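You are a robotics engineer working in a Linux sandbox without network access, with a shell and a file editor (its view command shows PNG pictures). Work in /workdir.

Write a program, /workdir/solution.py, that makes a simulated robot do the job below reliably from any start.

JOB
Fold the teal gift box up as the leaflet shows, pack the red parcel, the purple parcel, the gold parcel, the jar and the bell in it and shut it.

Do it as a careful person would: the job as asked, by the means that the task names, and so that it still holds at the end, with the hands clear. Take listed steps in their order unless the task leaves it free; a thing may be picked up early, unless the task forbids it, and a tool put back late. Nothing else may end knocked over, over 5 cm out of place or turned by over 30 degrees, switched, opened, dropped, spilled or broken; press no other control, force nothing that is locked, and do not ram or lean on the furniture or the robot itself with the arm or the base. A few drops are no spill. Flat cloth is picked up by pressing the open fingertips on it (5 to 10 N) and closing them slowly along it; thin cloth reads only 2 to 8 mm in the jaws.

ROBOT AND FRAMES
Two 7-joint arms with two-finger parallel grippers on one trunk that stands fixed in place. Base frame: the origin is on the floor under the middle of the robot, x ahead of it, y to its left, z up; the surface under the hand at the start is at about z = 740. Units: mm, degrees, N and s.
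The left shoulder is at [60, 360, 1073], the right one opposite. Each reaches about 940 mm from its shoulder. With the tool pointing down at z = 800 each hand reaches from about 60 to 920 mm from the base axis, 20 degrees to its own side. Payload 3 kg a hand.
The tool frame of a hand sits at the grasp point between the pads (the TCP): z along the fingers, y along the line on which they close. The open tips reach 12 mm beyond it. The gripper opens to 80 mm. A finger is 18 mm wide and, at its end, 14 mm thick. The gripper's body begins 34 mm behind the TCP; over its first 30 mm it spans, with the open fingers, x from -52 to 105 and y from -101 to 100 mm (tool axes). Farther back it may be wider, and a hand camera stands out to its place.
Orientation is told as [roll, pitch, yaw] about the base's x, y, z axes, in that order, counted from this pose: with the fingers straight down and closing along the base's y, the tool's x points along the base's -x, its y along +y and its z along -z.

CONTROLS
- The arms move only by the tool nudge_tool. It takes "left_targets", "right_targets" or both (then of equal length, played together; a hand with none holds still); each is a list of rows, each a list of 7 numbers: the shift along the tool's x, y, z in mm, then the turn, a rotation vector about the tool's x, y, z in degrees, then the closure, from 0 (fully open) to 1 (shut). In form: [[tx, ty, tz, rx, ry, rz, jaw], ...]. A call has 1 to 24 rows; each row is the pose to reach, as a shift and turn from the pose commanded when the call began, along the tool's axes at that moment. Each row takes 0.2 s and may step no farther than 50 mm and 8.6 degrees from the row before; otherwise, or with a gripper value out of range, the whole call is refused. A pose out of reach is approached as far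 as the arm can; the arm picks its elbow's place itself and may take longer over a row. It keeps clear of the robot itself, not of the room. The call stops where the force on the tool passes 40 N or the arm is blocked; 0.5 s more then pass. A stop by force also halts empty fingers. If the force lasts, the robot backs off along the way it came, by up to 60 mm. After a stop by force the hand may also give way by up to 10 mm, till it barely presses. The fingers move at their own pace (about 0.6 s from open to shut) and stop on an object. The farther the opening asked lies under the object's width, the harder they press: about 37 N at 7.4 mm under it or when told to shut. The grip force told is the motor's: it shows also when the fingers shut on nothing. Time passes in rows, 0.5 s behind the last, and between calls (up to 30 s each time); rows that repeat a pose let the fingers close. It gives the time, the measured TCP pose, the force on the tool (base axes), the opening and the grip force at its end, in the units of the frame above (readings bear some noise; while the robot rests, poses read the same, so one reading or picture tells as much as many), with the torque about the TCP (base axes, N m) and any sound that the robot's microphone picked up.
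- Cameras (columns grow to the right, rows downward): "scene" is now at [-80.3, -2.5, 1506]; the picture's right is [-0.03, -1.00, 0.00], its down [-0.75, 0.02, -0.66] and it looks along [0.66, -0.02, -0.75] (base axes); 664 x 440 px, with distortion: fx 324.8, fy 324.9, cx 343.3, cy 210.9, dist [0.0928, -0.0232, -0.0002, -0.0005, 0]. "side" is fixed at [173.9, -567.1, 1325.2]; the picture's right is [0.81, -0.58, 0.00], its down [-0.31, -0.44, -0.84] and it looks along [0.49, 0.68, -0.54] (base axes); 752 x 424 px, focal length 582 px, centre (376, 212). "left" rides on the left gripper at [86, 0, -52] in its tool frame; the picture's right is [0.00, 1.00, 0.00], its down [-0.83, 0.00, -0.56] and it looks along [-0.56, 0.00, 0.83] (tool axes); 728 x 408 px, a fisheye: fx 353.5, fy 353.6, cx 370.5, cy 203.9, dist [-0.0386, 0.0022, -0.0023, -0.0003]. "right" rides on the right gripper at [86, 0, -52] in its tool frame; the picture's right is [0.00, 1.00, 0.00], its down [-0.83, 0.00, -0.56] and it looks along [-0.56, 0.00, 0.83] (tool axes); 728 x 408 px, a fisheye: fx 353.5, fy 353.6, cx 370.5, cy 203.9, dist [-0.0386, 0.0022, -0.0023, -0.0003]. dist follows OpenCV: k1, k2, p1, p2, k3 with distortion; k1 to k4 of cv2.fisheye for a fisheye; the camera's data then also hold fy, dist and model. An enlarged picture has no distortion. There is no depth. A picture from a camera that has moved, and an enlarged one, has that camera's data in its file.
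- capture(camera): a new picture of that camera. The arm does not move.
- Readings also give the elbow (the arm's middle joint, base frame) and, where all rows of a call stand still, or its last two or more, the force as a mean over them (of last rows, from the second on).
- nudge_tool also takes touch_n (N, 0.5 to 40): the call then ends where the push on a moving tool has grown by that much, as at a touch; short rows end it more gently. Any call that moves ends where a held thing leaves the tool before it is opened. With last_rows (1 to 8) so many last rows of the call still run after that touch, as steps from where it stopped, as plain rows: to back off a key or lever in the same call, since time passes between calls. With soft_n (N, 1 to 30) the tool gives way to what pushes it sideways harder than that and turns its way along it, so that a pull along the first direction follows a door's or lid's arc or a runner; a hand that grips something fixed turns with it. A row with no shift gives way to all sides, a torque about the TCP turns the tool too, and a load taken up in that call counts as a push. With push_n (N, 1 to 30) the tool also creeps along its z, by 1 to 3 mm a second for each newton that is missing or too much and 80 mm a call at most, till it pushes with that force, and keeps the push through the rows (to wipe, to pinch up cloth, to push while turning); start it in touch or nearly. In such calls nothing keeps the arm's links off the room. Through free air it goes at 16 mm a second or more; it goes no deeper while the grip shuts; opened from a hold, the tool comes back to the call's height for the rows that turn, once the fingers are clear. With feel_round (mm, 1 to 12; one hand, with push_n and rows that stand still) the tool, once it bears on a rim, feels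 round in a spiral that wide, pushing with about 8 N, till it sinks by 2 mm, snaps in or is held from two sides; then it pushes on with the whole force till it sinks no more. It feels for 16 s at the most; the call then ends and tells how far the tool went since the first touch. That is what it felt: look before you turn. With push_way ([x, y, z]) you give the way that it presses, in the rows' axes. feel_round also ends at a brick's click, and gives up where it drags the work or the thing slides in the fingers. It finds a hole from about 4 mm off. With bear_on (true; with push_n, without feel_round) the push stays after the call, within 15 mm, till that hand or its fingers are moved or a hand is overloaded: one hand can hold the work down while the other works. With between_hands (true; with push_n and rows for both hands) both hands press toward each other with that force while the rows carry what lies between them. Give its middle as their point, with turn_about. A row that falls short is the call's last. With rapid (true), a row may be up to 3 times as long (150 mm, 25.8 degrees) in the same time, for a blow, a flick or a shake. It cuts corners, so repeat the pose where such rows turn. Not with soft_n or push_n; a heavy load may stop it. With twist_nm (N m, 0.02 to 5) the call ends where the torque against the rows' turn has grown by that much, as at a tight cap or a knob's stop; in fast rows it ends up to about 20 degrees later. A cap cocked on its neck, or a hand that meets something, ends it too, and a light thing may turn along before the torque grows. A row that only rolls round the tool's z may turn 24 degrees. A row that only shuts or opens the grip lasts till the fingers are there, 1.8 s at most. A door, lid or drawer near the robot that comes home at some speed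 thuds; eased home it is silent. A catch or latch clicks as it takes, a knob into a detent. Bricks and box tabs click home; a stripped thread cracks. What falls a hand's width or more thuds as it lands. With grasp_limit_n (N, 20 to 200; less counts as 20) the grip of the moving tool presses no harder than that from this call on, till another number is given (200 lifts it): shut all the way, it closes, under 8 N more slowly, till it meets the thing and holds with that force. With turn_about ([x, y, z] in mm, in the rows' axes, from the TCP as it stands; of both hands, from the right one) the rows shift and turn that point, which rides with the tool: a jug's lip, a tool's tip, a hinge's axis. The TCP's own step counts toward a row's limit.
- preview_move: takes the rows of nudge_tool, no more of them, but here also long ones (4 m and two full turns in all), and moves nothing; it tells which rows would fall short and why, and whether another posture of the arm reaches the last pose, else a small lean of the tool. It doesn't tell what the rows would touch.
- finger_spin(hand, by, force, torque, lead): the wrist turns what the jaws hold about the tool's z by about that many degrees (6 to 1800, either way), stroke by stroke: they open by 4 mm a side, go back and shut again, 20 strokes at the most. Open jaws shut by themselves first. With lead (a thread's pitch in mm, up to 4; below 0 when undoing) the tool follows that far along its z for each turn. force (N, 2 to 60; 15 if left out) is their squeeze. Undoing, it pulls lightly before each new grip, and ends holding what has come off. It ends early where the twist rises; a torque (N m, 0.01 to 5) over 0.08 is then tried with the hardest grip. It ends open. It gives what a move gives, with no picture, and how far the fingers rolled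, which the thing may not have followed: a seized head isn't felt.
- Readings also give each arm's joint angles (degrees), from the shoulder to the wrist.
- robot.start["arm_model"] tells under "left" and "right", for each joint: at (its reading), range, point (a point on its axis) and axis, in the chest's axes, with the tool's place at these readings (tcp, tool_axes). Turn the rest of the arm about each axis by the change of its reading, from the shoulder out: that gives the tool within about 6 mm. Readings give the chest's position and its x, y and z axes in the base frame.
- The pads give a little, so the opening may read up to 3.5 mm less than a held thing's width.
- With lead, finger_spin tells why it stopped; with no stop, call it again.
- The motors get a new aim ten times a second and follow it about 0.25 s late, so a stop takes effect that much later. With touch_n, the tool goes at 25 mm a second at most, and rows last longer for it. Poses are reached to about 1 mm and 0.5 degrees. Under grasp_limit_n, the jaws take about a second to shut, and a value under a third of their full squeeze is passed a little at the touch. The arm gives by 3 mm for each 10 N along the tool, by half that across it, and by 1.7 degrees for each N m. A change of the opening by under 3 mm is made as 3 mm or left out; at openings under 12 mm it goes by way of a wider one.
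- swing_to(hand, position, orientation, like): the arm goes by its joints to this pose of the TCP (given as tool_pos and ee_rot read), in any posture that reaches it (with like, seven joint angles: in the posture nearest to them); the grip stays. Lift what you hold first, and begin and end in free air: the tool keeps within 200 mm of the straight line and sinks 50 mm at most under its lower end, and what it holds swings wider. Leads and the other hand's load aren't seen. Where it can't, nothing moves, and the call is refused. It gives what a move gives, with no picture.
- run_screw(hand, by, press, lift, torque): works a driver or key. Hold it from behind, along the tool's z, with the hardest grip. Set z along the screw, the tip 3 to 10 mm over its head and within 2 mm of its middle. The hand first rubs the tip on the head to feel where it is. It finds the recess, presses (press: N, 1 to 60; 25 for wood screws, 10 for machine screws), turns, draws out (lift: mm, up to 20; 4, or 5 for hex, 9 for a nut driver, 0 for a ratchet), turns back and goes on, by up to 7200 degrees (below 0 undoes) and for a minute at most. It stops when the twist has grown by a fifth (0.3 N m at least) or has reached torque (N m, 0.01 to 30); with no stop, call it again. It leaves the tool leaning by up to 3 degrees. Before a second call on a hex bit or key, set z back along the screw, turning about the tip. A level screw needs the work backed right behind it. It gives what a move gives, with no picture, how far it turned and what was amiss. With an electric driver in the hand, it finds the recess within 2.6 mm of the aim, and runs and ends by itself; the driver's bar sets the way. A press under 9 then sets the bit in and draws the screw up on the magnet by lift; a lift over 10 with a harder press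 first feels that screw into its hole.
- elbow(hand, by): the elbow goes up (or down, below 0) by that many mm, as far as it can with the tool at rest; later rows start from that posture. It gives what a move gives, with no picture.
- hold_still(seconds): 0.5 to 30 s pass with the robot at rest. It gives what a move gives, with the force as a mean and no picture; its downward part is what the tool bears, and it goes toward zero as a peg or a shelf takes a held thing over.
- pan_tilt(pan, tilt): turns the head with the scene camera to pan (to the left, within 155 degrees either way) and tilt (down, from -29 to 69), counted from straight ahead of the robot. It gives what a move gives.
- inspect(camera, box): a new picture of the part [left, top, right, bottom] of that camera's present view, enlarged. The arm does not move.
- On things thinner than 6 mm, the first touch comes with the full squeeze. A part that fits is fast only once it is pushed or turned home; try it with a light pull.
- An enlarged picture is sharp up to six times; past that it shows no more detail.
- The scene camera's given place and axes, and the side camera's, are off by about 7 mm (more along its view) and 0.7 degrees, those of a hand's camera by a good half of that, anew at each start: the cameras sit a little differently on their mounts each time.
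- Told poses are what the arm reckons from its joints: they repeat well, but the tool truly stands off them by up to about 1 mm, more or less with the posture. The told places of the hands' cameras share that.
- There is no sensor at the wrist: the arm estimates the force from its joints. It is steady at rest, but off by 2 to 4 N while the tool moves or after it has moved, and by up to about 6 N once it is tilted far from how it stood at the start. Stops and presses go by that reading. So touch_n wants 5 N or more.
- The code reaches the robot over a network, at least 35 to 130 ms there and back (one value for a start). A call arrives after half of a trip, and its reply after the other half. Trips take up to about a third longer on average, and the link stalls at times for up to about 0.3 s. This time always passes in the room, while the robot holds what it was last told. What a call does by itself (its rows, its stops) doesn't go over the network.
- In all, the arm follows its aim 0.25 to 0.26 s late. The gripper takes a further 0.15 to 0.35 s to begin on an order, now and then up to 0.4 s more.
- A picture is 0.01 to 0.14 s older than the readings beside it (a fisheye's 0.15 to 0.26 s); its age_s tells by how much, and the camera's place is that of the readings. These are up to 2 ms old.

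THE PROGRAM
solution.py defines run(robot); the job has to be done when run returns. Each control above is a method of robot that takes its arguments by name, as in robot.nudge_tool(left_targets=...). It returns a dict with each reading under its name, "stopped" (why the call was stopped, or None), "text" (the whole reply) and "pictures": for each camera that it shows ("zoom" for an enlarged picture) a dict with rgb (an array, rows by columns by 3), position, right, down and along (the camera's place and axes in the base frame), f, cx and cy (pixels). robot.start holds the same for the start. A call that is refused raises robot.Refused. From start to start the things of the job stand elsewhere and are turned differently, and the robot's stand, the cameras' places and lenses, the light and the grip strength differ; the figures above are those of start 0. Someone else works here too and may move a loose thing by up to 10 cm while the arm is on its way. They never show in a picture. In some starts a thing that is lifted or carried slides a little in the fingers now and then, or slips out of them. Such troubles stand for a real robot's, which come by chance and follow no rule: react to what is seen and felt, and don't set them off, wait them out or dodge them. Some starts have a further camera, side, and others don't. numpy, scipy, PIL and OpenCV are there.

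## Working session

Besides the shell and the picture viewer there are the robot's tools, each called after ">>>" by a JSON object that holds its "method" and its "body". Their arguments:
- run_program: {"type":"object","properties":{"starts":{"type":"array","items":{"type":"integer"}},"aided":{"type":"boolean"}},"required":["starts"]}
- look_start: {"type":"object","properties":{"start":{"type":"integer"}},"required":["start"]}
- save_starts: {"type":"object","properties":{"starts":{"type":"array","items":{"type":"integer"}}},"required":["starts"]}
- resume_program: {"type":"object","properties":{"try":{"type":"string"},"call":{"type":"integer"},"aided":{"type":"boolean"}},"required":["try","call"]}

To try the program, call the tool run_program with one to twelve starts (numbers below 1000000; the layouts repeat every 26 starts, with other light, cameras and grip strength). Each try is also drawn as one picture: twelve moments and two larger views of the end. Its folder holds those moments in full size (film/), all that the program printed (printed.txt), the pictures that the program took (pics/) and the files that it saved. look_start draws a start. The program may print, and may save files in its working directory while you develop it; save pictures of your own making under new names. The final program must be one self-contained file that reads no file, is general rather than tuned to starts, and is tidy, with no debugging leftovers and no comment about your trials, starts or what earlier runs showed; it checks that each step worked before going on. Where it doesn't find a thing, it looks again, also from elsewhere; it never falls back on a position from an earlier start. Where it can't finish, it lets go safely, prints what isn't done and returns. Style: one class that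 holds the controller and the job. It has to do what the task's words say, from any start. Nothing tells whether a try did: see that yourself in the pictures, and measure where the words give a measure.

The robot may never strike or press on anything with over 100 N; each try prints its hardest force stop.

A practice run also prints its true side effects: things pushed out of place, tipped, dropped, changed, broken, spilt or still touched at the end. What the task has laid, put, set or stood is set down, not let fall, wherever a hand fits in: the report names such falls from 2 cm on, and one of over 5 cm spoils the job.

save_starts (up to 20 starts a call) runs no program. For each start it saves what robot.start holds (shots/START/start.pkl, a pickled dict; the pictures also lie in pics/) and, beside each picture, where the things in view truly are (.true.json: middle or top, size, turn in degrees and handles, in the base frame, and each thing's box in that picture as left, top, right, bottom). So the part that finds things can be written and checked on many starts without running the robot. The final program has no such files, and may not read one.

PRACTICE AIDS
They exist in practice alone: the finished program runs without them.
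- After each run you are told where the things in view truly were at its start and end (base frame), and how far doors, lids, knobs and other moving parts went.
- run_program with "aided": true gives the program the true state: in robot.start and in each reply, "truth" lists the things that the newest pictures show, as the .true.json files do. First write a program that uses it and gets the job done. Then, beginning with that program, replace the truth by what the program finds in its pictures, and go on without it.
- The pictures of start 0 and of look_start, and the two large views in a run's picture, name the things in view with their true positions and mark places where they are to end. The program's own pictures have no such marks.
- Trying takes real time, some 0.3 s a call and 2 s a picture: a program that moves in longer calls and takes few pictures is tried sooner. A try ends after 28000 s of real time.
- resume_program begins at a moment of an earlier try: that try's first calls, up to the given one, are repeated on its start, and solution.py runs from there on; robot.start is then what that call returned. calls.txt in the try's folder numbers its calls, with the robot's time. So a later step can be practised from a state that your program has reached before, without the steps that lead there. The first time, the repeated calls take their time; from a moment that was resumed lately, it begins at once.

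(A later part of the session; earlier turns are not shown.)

```bash
cd /workdir && ls
```

```text
__pycache__
arm.py
c2.py
c3.py
c4.py
c5.py
can.py
fold.py
lib.py
m
mock.py
p
pics
prim.py
q
runs
shots
solution.py
start0
tools
view
```

```bash
cd /workdir && cat lib.py prim.py
```

```text
import numpy as np, cv2, json, pickle, time
from scipy.spatial.transform import Rotation as Rot
np.set_printoptions(precision=1,suppress=True,linewidth=200)
R0=np.diag([-1.,1,-1])
def rot(rpy): return Rot.from_euler('xyz',rpy,degrees=True).as_matrix()@R0
def rpy_of(R): return Rot.from_matrix(R@R0).as_euler('xyz',degrees=True)
def Rx(a): return Rot.from_euler('x',a,degrees=True).as_matrix()
def Ry(a): return Rot.from_euler('y',a,degrees=True).as_matrix()
def Rz(a): return Rot.from_euler('z',a,degrees=True).as_matrix()
def V(*a): return np.array(a,float)
def split(R,h):
    up=-R[:,2]; ax=np.cross([0,0,1.],up); n=np.linalg.norm(ax); tilt=ax/max(n,1e-9)*np.degrees(np.arctan2(n,up[2]))
    M=Rot.from_rotvec(-tilt,degrees=True).as_matrix()@R@R0; mid=-60 if h=='left' else 70
    return V(tilt[0],tilt[1],(np.degrees(np.arctan2(M[1,0],M[0,0]))-mid+180)%360-180+mid)
def join(a): return Rot.from_rotvec([a[0],a[1],0],degrees=True).as_matrix()@Rz(a[2])@R0
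class Bot:
    def __init__(s,robot):
        s.robot=robot; s.last=robot.start; s.cmd={}; s.jaw={}; s.truth={}; s.n=0
        s.note(robot.start)
        for h in ('left','right'):
            s.sync(h); s.jaw[h]=float(np.clip(1-s.last[h+'_gripper_width']/80,0,1))
    def note(s,r):
        if 'left_tool_pos' in r: s.last=r
        for t in r.get('truth') or []: s.truth[t['name'].replace('teal gift box ','')]=t
        return r
    def call(s,name,**k):
        s.n+=1
        r=s.note(getattr(s.robot,name)(**k))
        if __import__('os').environ.get('ROBOT_DEV_LOG'):
            with open('trace.pkl','ab') as f: pickle.dump((name,k,{a:b for a,b in r.items() if a not in('pictures','truth')}),f)
        return r
    def pos(s,h): return np.array(s.last[h+'_tool_pos'],float)
    def R(s,h): return rot(s.last[h+'_ee_rot'])
    def F(s,h): return np.array(s.last[h+'_wrist_force'],float)
    def sync(s,h): s.cmd[h]=(s.pos(h),s.R(h))
    def swing(s,h,p,R,**k):
        r=s.call('swing_to',hand=h,position=list(map(float,p)),orientation=list(map(float,rpy_of(R))),**k)
        s.cmd[h]=(np.array(p,float),R); return r
    def move(s,left=None,right=None,step=40,turn=8,**k):
        ways={h:w for h,w in (('left',left),('right',right)) if w is not None}
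        n=len(next(iter(ways.values())))
        cur={h:(*s.cmd[h],s.jaw[h]) for h in ways}; rows={h:[] for h in ways}
        for i in range(n):
            tgt={}; m=1; dec={}
            for h,w in ways.items():
                p,R,j=(list(w[i])+[None]*3)[:3]; c=cur[h]
                t=tgt[h]=(c[0] if p is None else np.array(p,float),c[1] if R is None else R,c[2] if j is None else j)
                dec[h]=a,b=split(c[1],h),split(t[1],h)
                m=max(m,int(np.ceil(np.linalg.norm(t[0]-c[0])/step-1e-6)),int(np.ceil(np.linalg.norm(a-b)/turn*1.02-1e-6)))
            while any(np.degrees(Rot.from_matrix(join(a+q/m*(b-a)).T@join(a+(q+1)/m*(b-a))).magnitude())>8.45 for a,b in dec.values() for q in range(m)): m+=1
            for h,t in tgt.items():
                c=cur[h]; a,b=dec[h]
                for q in range(1,m+1):
                    f=q/m; rows[h].append((c[0]+f*(t[0]-c[0]),join(a+f*(b-a)),t[2]))
                cur[h]=t
        N=len(next(iter(rows.values())))
        i=0
        while i<N:
            e=min(N,i+24)
            for h in ways:
                while np.degrees(Rot.from_matrix(s.cmd[h][1].T@rows[h][e-1][1]).magnitude())>170: e-=1
            args={}
            for h in ways:
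                p0,Rr=s.cmd[h]
                args[h+'_targets']=[[*map(float,Rr.T@(p-p0)),*map(float,Rot.from_matrix(Rr.T@R).as_rotvec(degrees=True)),float(j)] for p,R,j in rows[h][i:e]]
            r=s.call('nudge_tool',**args,**k)
            for h in ways:
                s.cmd[h]=rows[h][e-1][:2]; s.jaw[h]=rows[h][e-1][2]
            if r['stopped']:
                print('  stopped:',r['stopped'].split(';')[0][:150])
                for h in ways: s.sync(h)
                return r
            i=e
        return r
    def go(s,h,*w,**k): return s.move(**{h:list(w)},**k)
    def setbox(s,x,y,yaw,z=740.):
        s.o=V(x,y,z); s.B=Rz(yaw); s.yaw=yaw
    def W(s,u,v,w): return s.o+s.B@V(u,v,w)
    def loc(s,p): return s.B.T@(np.array(p)-s.o)
    def O(s,yaw=0,ru=0,rv=0): return s.B@Ry(rv)@Rx(ru)@Rz(yaw)@R0
    def show(s,tag='',hands=('left','right')):
        t=' | '.join(f"{h[0]} {s.loc(s.pos(h))} F{s.B.T@s.F(h)} w{s.last[h+'_gripper_width']} j{[int(s.last[h+'_joint angles'][i]) for i in (2,4,5,6)]}" for h in hands)
        snd=[l for l in s.last['text'].split('\n') if 'sound' in l or 'heard' in l]
        print(f'#{s.n} {tag}: {t} || {s.angles()}',*snd)
    def angles(s,r=None):
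        T=(r or s.last).get('truth') or []
        b=[t for t in T if t['name']=='teal gift box']
        ab=lambda n:''.join(w[0].upper() for w in n.replace('teal gift box ','').split())
        old=s.__dict__.setdefault('shown',{}); ch=[t for t in T if 'now' in t and 'gift' in t['name'] and abs(t['now']-old.get(t['name'],0))>0.7]
        for t in ch: old[t['name']]=t['now']
        return ' '.join(f"{ab(t['name'])}={t['now']}" for t in ch)+' '+' '.join(f"box{t['centre']} y{t['yaw']} t{t['tilt']}" for t in b)
    def zoom(s,cam,p,size,pic=None):
        pic=pic or s.pics[cam]
        c=project(pic,np.array([p]))[0]; d=np.linalg.norm(np.array(p)-pic['position']); h=size/d*pic['f']/2
        H,W=pic['rgb'].shape[:2]
        box=[int(max(0,c[0]-h*W/H)),int(max(0,c[1]-h)),int(min(W,c[0]+h*W/H)),int(min(H,c[1]+h))]
        return s.call('inspect',camera=cam,box=box)
def project(pic,P):
    A=np.array([pic['right'],pic['down'],pic['along']]); c=(np.asarray(P,float)-pic['position'])@A.T
    x,y=c[...,0]/c[...,2],c[...,1]/c[...,2]; m=pic.get('model')
    if m=='fisheye':
        r=np.hypot(c[...,0],c[...,1])+1e-9; th=np.arctan2(r,c[...,2]); k=pic['dist']; t2=th*th
        d=th*(1+t2*(k[0]+t2*(k[1]+t2*(k[2]+t2*k[3])))); x,y=d*c[...,0]/r,d*c[...,1]/r
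    elif m=='radial':
        k1,k2,p1,p2,k3=pic['dist']; r2=x*x+y*y; g=1+r2*(k1+r2*(k2+r2*k3))
        x,y=x*g+2*p1*x*y+p2*(r2+2*x*x),y*g+p1*(r2+2*y*y)+2*p2*x*y
    return np.stack([pic['f']*x+pic['cx'],pic.get('fy',pic['f'])*y+pic['cy']],-1)
def loadpic(path):
    p=json.load(open(path.replace('.png','.json')))
    for k in ('position','right','down','along'): p[k]=np.array(p[k])
    p['rgb']=cv2.imread(path)[:,:,::-1].copy(); return p
def print(*a,**k):
    if not __import__("os").environ.get("ROBOT_DEV_LOG"): return __import__("builtins").print(*a,**k)
    import builtins
    with open('log.txt','a') as f: builtins.print(*a,file=f)
from lib import *
sin=lambda a:np.sin(np.radians(a)); cos=lambda a:np.cos(np.radians(a))
J=lambda w:float(np.clip(1-w/80,0,1))
UP=V(0,0,1)
def turn(ax,a): return Rot.from_rotvec(np.array(ax,float)*np.radians(a)).as_matrix()
class Job(Bot):
    def locate(s):
        t=s.truth['teal gift box']; s.setbox(*t['centre'][:2],t['yaw'])
    def ang(s,n): return s.truth[n]['now']
    def g(s,h): return s.last[h+'_grip_force']
    def T(s,psi,lean=0,roll=0): return Rz(psi)@Ry(lean)@Rx(roll)@R0
    def at(s,p,R,w=None,off=(0,0,0)):
        return (s.W(*(V(*p)-R@V(*off))),s.B@R,None if w is None else J(w))
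    def tip(s,h,off): return s.loc(s.pos(h)+s.R(h)@V(*off))
    def rock(s,h,H,e,psi,L,a0,phi1,D=9,P=25):
        H=V(*H); e=V(*e); ax=np.cross(UP,e); R1=s.T(psi); sy=np.sign(R1[:,1]@e)
        def inner(D,z,w,phi,wc): return s.at(H-e*D+UP*z,turn(ax,-phi)@R1,wc,(0,-sy*(w/2+9),12))
        wd=lambda:s.last[h+'_gripper_width']
        def show(t): print('  ',t,s.tip(h,(0,sy*wd()/2,12)),s.tip(h,(0,-sy*(wd()/2+9),12)),f"{np.degrees(np.arcsin(sy*s.R(h)[2,1])):.1f} F{s.B.T@s.F(h)} w{wd()} g{s.g(h)}",s.angles())
        r0=L*cos(a0)+1.5*sin(a0); w=r0+3+D-9; t0=-2 if a0<4 else 0
        s.go(h,inner(D,60,w,t0,w)); s.go(h,inner(D,14,w,t0,w),step=20); s.go(h,inner(D,-2,w,t0,w),step=3); show('touch')
        zt=s.tip(h,(0,-sy*(w/2+9),12))[2]; k=np.clip(s.F(h)[2]/(zt+2),1.5,3); zi=zt-P/k
        s.go(h,inner(D,zi,w,t0,w),step=3); show(f'press k{k:.1f}')
        wc=w; phi=t0; ww=w
        while True:
            for i in range(3):
                if s.g(h)>(9 if phi==t0 else 7.5): break
                wc-=3.2; s.go(h,(None,None,J(wc))); show('sq')
                if phi>t0 and s.g(h)<4: phi1=0; break
            if phi>=phi1: break
            phi=min(phi1,phi+6); s.go(h,inner(D,zi,wd()+2,phi,wc),turn=2); show(f'ph{phi}')
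        s.go(h,(None,None,J(wd()+4))); show('open')
        w=wd(); s.go(h,inner(D,8,w,phi,w),inner(D+5,10,w,phi,w+14),inner(D+5,60,w,0,w+14),step=6); show('rel')
```

```bash
cd /workdir && cat c4.py c5.py; cat runs/062_start0/solution.py
```

```text
from c2 import *
U=V(1,0,0); PIN=0
def frame(z,x): return np.array([x,np.cross(z,x),z]).T
class C4(C2):
    def lidframe(s,b,c=0):
        t=V(0,cos(b+c),sin(b+c)); n=V(0,-t[2],t[1]); H=V(0,74.2,1.5)+45.1*V(0,cos(b),sin(b))
        return (lambda u,v:H+(v-119.3)*t+u*U),t,n
    def grip(s,H,e,n,k,a,p,r,w,off=0):
        """hand along a panel that is hinged at H (flat along e, folding toward n), leaning by p toward k"""
        d=e*cos(a)+n*sin(a); m=n*cos(a)-e*sin(a)
        return s.at(H+d*r+m*off,frame(-(d*cos(p)+k*sin(p)),s.cam*(k*cos(p)-d*sin(p))),w,(0,0,12))
    def back(s,x,ur=60,ul=-80,p=55,b0=56,tilt=42):
        RR=s.T(180,-8); s.cam=-1; E=V(0,-75.5,0)
        def tipped(pose,f):
            M=s.B@turn(U,f)@s.B.T; o=s.W(*E); return (o+M@(pose[0]-o)+UP*min(f,14)*1.5,M@pose[1],pose[2])
        s.wall=wall=lambda z,w:s.at((ur,-70.6,z),RR,w,(0,0,12))
        def G(b,a,w,r=19,off=0,p=p):
            P,t,n=s.lidframe(b); return s.grip(P(ul,257.5),t,n,-U,a,p,r,w,off)
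        s.go('right',wall(14,30),wall(12,0),wall(12,0)); s.show('pinch',['right'])
        s.o[0]=x
        s.go('right',*[tipped(wall(12,0),f) for f in np.linspace(0,tilt,11)[1:]]); s.show('up',['right'])
        s.go('left',s.at((-250,150,250),s.T(150,0),80),tipped(G(0,0,80,75),tilt),tipped(G(0,0,80),tilt),*[tipped(G(0,0,0),tilt)]*3); s.show('flap',['left'])
        fs=np.linspace(tilt,0,11)[1:]
        s.move(right=[tipped(wall(12-(f==0),0),f) for f in fs],left=[tipped(G((tilt-f)*1.3,0,0),f) for f in fs]); s.show('down')
        s.go('left',*[G(b,0,0) for b in np.linspace(tilt*1.3,94,8)[1:]]); s.show('94',['left'])
        s.call('hold_still',seconds=3)
        s.go('left',*[G(b,0,0) for b in np.linspace(94,b0,7)[1:]]); s.show('rest',['left'])
    def Gf(s,b,a,w,r=19,off=0,p=55,ul=-80):
        s.cam=-1; P,t,n=s.lidframe(b); return s.grip(P(ul,257.5),t,n,-U,a,p,r,w,off)
    def Gw(s,sg,b,a,w,r=17,off=0,p=30):
        v=200-PIN*(r==17)*(w in(0,70)); p-=6
        s.cam=-1; P,t,n=s.lidframe(b); return s.grip(P(sg*116.4,v),sg*U,n,t,a,p,r,w,off)
    def flap(s,b=56,b1=72,top=108):
        G=s.Gf
        s.go('left',*[G(b,a,0) for a in np.linspace(0,top,16)[1:]]); s.show('turned',['left'])
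        s.call('hold_still',seconds=3)
        s.go('left',*[G(b,a,0) for a in np.linspace(top,62,7)[1:]],G((b+b1)/2,62,0),G(b1,62,0)); s.show('back',['left'])
        s.go('right',s.wall(11,40),s.wall(11,40),up(s.wall(11,40),70)); s.show('off',['right'])
    def wing(s,sg,b=72,w=0,top=108):
        h=HAND[sg]; G=lambda *a:s.Gw(sg,b,*a)
        s.go(h,up(G(0,70,90),40),G(0,70,55),G(0,70),*[G(0,0)]*3); s.show('pinched',[h])
        if sg>0: s.hemflap(b)
        s.go(h,*[G(a,0) for a in np.linspace(0,top,15)[1:]]); s.show('turned',[h])
        s.call('hold_still',seconds=2)
        s.go(h,*[G(a,0) for a in np.linspace(top,62,7)[1:]],G(62,30),G(62,30,52),G(30,38,52,0),G(0,38,40,0)); s.show('over',[h])
        s.hem(h,G,w)
    def hem(s,h,G,w):
        s.go(h,*[G(0,38,r,0) for r in (25,18,11,4,-2)]); s.show('90',[h])
        s.go(h,G(0,25,-2,2),G(0,25,-2,6),G(0,25,-3,10),*[G(0,25,r,10) for r in (-9,-16,-23)]); s.show('in',[h])
        s.go(h,G(0,w,-23,9),G(0,w,-23,max(w/2-1.5,4)),G(0,w,-23,max(w/2-1.5,1.5)),soft=True); s.show(f'hem g{s.g(h)}',[h])
    def hemflap(s,b=62,ul=-55):
        h='left'; G=lambda a,w,r=19,off=0,p=35,ul=ul:s.Gf(b,a,w,r,off,p,ul)
        s.go(h,G(62,30,19,0,55,-80),G(62,30,52,0,55,-80),G(33,38,56,0,45,-65),G(0,38,42,0)); s.show('over',[h])
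        s.hem(h,G,0)
        s.unflap=[G(0,30,-22,10),G(0,42,-15,15),G(0,42,0,15),G(0,42,45,15)]
    def unwing(s,sg,b):
        G=lambda *a:s.Gw(sg,b,*a)
        return [G(0,30,-22,12),G(0,40,-12,17),G(0,40,0,17),G(0,40,45,17),up(G(0,40,70,17),50)]
    def shut(s,b0=38,ul=-50,ur=80):
        RR=s.T(180,-38); RL=s.T(0,-12); sy=np.sign(RL[1,1]); ax=-RR[:,2]
        wall=lambda back,w:s.at(V(ur,-70.6,29)+UP*back,RR,w,(0,0,12))
        s.go('right',wall(70,36),wall(25,36),wall(0,36),wall(0,0),wall(0,0)); s.show('hold',['right'])
        s.setbox(525,s.o[1],-90); s.go('right',up(wall(0,0),3),wall(0,0),step=10)
        def push(th,out=0,b=90):
            b=min(th,b); P,t,n=s.lidframe(b,th-b)
            p=P(ul,259)-n*1.5+V(0,out,-11) if th<90 else P(ul,246)-n*(1.5+out)
            return s.at(p,RL,80,(0,sy*40,12))
        s.go('left',up(push(b0,18),90),push(b0,18),push(b0,5),*[push(a) for a in np.linspace(b0,86,8)]); s.show('86')
        s.go('left',*[push(a) for a in np.linspace(93,130,6)]); s.show('130'); s.look((0,20,70),200)
        s.go('right',wall(0,30),wall(0,30),wall(25,30),s.at((130,-110,75),RR,30),s.at((150,-170,140),s.T(180,-20),30),s.at((150,-300,300),s.T(150,0),30)); s.show('off',['right'])
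        for a in (140,150,160,166,172,178,181):
            s.go('left',push(a-2),push(a)); s.show(f'{a}',['left'])
            if a==160: s.look((0,20,40),160)
            if s.F('left')[2]>20: break
        s.look((0,20,40),160)
        s.call('hold_still',seconds=3)
        s.go('left',up(push(180),6),up(push(180),12)); s.show('rel',['left']); s.look((0,20,40),160)
        s.go('left',up(push(180),25),up(push(180),40),step=4); s.show('rel',['left']); s.look((0,20,40),160)
from c4 import *
class C5(C4):
    def pick(s,*a):
        for i in range(3):
            try: return s.pick1(*a)
            except Abort: pass
    def pick1(s,name,wid,z,wc,yaw=None):
        h='right'; t=s.truth[name]; c=V(*t['centre'][:2],740)
        if yaw is None: yaw=(t['yaw']-45+90)%180-90+45
        R=Rz(yaw)@R0; P=lambda dz,w:(c+UP*(dz+12),R,J(w))
        s.go(h,P(110,wid+24),P(45,wid+24),P(z,wid+24),P(z,wid+6),P(z,wid+6))
        s.go(h,P(z,wc),P(z,wc),P(z,wc)); s.show(f'{name} g{s.g(h)}',[h]); s.go(h,P(z+8,wc),P(z+70,wc)); s.wc=wc
        s.show(f'{name} g{s.g(h)}',[h])
    def items(s): print('   ',' '.join(f"{k[:3]}{s.loc(s.truth[k]['centre'])}y{(s.truth[k]['yaw']-s.yaw)%180:.0f}" for k in ('red parcel','purple parcel','gold parcel','jar','bell') if k in s.truth))
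    def put(s,u,v,psi,wid,z,via=()):
        h='right'; R=s.T(psi); P=lambda u,dz,w=s.wc,v=v:s.at((u,v,z+3+dz),R,w,(0,0,12)); u0=via[0] if via else u
        s.go(h,P(250,70,v=-10),P(u0,70,v=-10),P(u0,40),P(u0,25),P(u0,12),P(u0,3))
        if via: s.go(h,*[P(x,3) for x in via],step=6); s.show(f'pushed g{s.g(h)}',[h]); s.locate(); s.go(h,P(u,3),step=12)
        s.go(h,P(u,0),P(u,-.5)); s.show(f'down g{s.g(h)}',[h])
        d=-np.sign(u)*1.5*(abs(u)>50)
        s.go(h,P(u+d,0,wid+5),P(u+d,0,wid+5),P(u+d,0,wid+5),P(u+d,20,wid+5),P(u+d,70,wid+5),P(250,90,wid+5,-10)); s.show('put',[h]); s.locate(); s.items()
    def pack(s):
        s.pick('red parcel',50,19,46); s.put(-72,6,90,50,19)
        s.pick('purple parcel',50,19,46); s.put(-4,6,90,50,19)
        s.pick('gold parcel',50,19,46); s.put(73,6,90,50,19,(65,35.5))
        s.pick('jar',41,17,37,90); s.put(22,-19,180,41,17)
        s.pick('bell',12,26,3,90); s.put(22,30,180,14,26)
    def shut(s,b0=38,ul=-10,ur=92):
        RR=s.T(180,-42); RL=s.T(0,-12); sy=np.sign(RL[1,1]); ax=-RR[:,2]
        wall=lambda back,w:s.at(V(ur,-70.6,33)+UP*back,RR,w,(0,0,12))
        s.go('right',wall(70,22),wall(25,22),wall(0,22),wall(0,0),wall(0,0),grasp_limit_n=200); s.show('hold',['right'])
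        s.setbox(525,s.o[1],-90); s.go('right',wall(0,0),step=10)
        def push(th,out=0,b=90):
            b=min(th,b); P,t,n=s.lidframe(b,th-b)
            p=P(ul,259)-n*1.5+V(0,out,-13) if th<90 else P(ul,241)-n*(1.5+out)
            return s.at(p,RL,80,(0,sy*40,12))
        s.go('left',up(push(b0,18),90),push(b0,18),push(b0,5),*[push(a) for a in np.linspace(b0,86,8)]); s.show('86')
        s.go('left',*[push(a) for a in np.linspace(92,108,4)]); s.show('108'); s.call('capture',camera='scene')
        s.go('right',wall(0,20),wall(0,20),wall(0,20)); s.show('open')
        s.go('right',s.at((ur+25,-70.6,62),RR,20,(0,0,12)),s.at((220,-110,110),RR,20),s.at((330,-110,200),s.T(150,0),30)); s.show('off',['right'])
        for a in (120,135,150,160,166,172,178,181):
            s.go('left',push(a-2),push(a),step=10); s.show(f'{a}',['left'])
            if a in(160,172): s.call('capture',camera='left')
            if s.F('left')[2]>18: return
        s.call('capture',camera='left')
        s.call('hold_still',seconds=3)
        s.go('left',up(push(180),6),up(push(180),12)); s.show('rel',['left']); s.call('capture',camera='left')
        s.go('left',up(push(180),25),up(push(180),40),step=4); s.show('rel',['left']); s.call('capture',camera='left')
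    def wingpinch(s,sg,b):
        h=HAND[sg]; G=lambda *a:s.Gw(sg,b,*a)
        s.go(h,up(G(0,70,90),40),G(0,70,55),G(0,70),*[G(0,0)]*3); s.show('pinched',[h])
    def wingfold(s,sg,b,w=0,top=108):
        h=HAND[sg]; G=lambda *a:s.Gw(sg,b,*a)
        s.go(h,*[G(a,0) for a in np.linspace(0,top,15)[1:]]); s.show('turned',[h])
        s.call('hold_still',seconds=2)
        s.go(h,*[G(a,0) for a in np.linspace(top,62,7)[1:]],G(62,30),G(62,30,52),G(30,38,52,0),G(0,38,40,0)); s.show('over',[h])
        s.hem(h,G,w)
    def lid(s,x=460,b=59,b2=54):
        s.back(x,b0=b); s.flap(b,b)
        s.go('right',s.at((220,0,180),s.T(150,-20),70))
        s.wingpinch(1,b); s.hemflap(b); s.call('hold_still',seconds=5)
        s.go('left',*s.unflap); s.show('rel')
        s.move(left=[s.at((-230,150,260),s.T(60,0),70)],right=[s.Gw(1,b2,0,0)])
        s.wingpinch(-1,b2); s.wingfold(-1,b2); s.wingfold(1,b2,14); s.call('hold_still',seconds=4)
        s.go('right',*s.unwing(1,b2)); s.show('rel')
        s.go('left',s.Gw(-1,45,0,0,-23,1.5),*s.unwing(-1,45)); s.show('rel'); s.locate()
import sys,os; sys.path.insert(0,'/workdir'); os.environ['ROBOT_DEV_LOG']='1'
from c5 import *
def run(robot):
    try: main(C5(robot))
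    except Abort: pass
def main(s):
    s.locate(); s.lid()
    s.move(left=[s.at((-330,60,260),s.T(0,0),80)],right=[(V(560,-100,960),Rz(0)@R0,0)]); s.locate()
    s.pack(); s.call('capture',camera='scene')
    s.move(left=[s.at((-150,200,260),s.T(0,-15),80)],right=[s.at((220,-70,150),s.T(180,-40),36)])
    s.shut()
```

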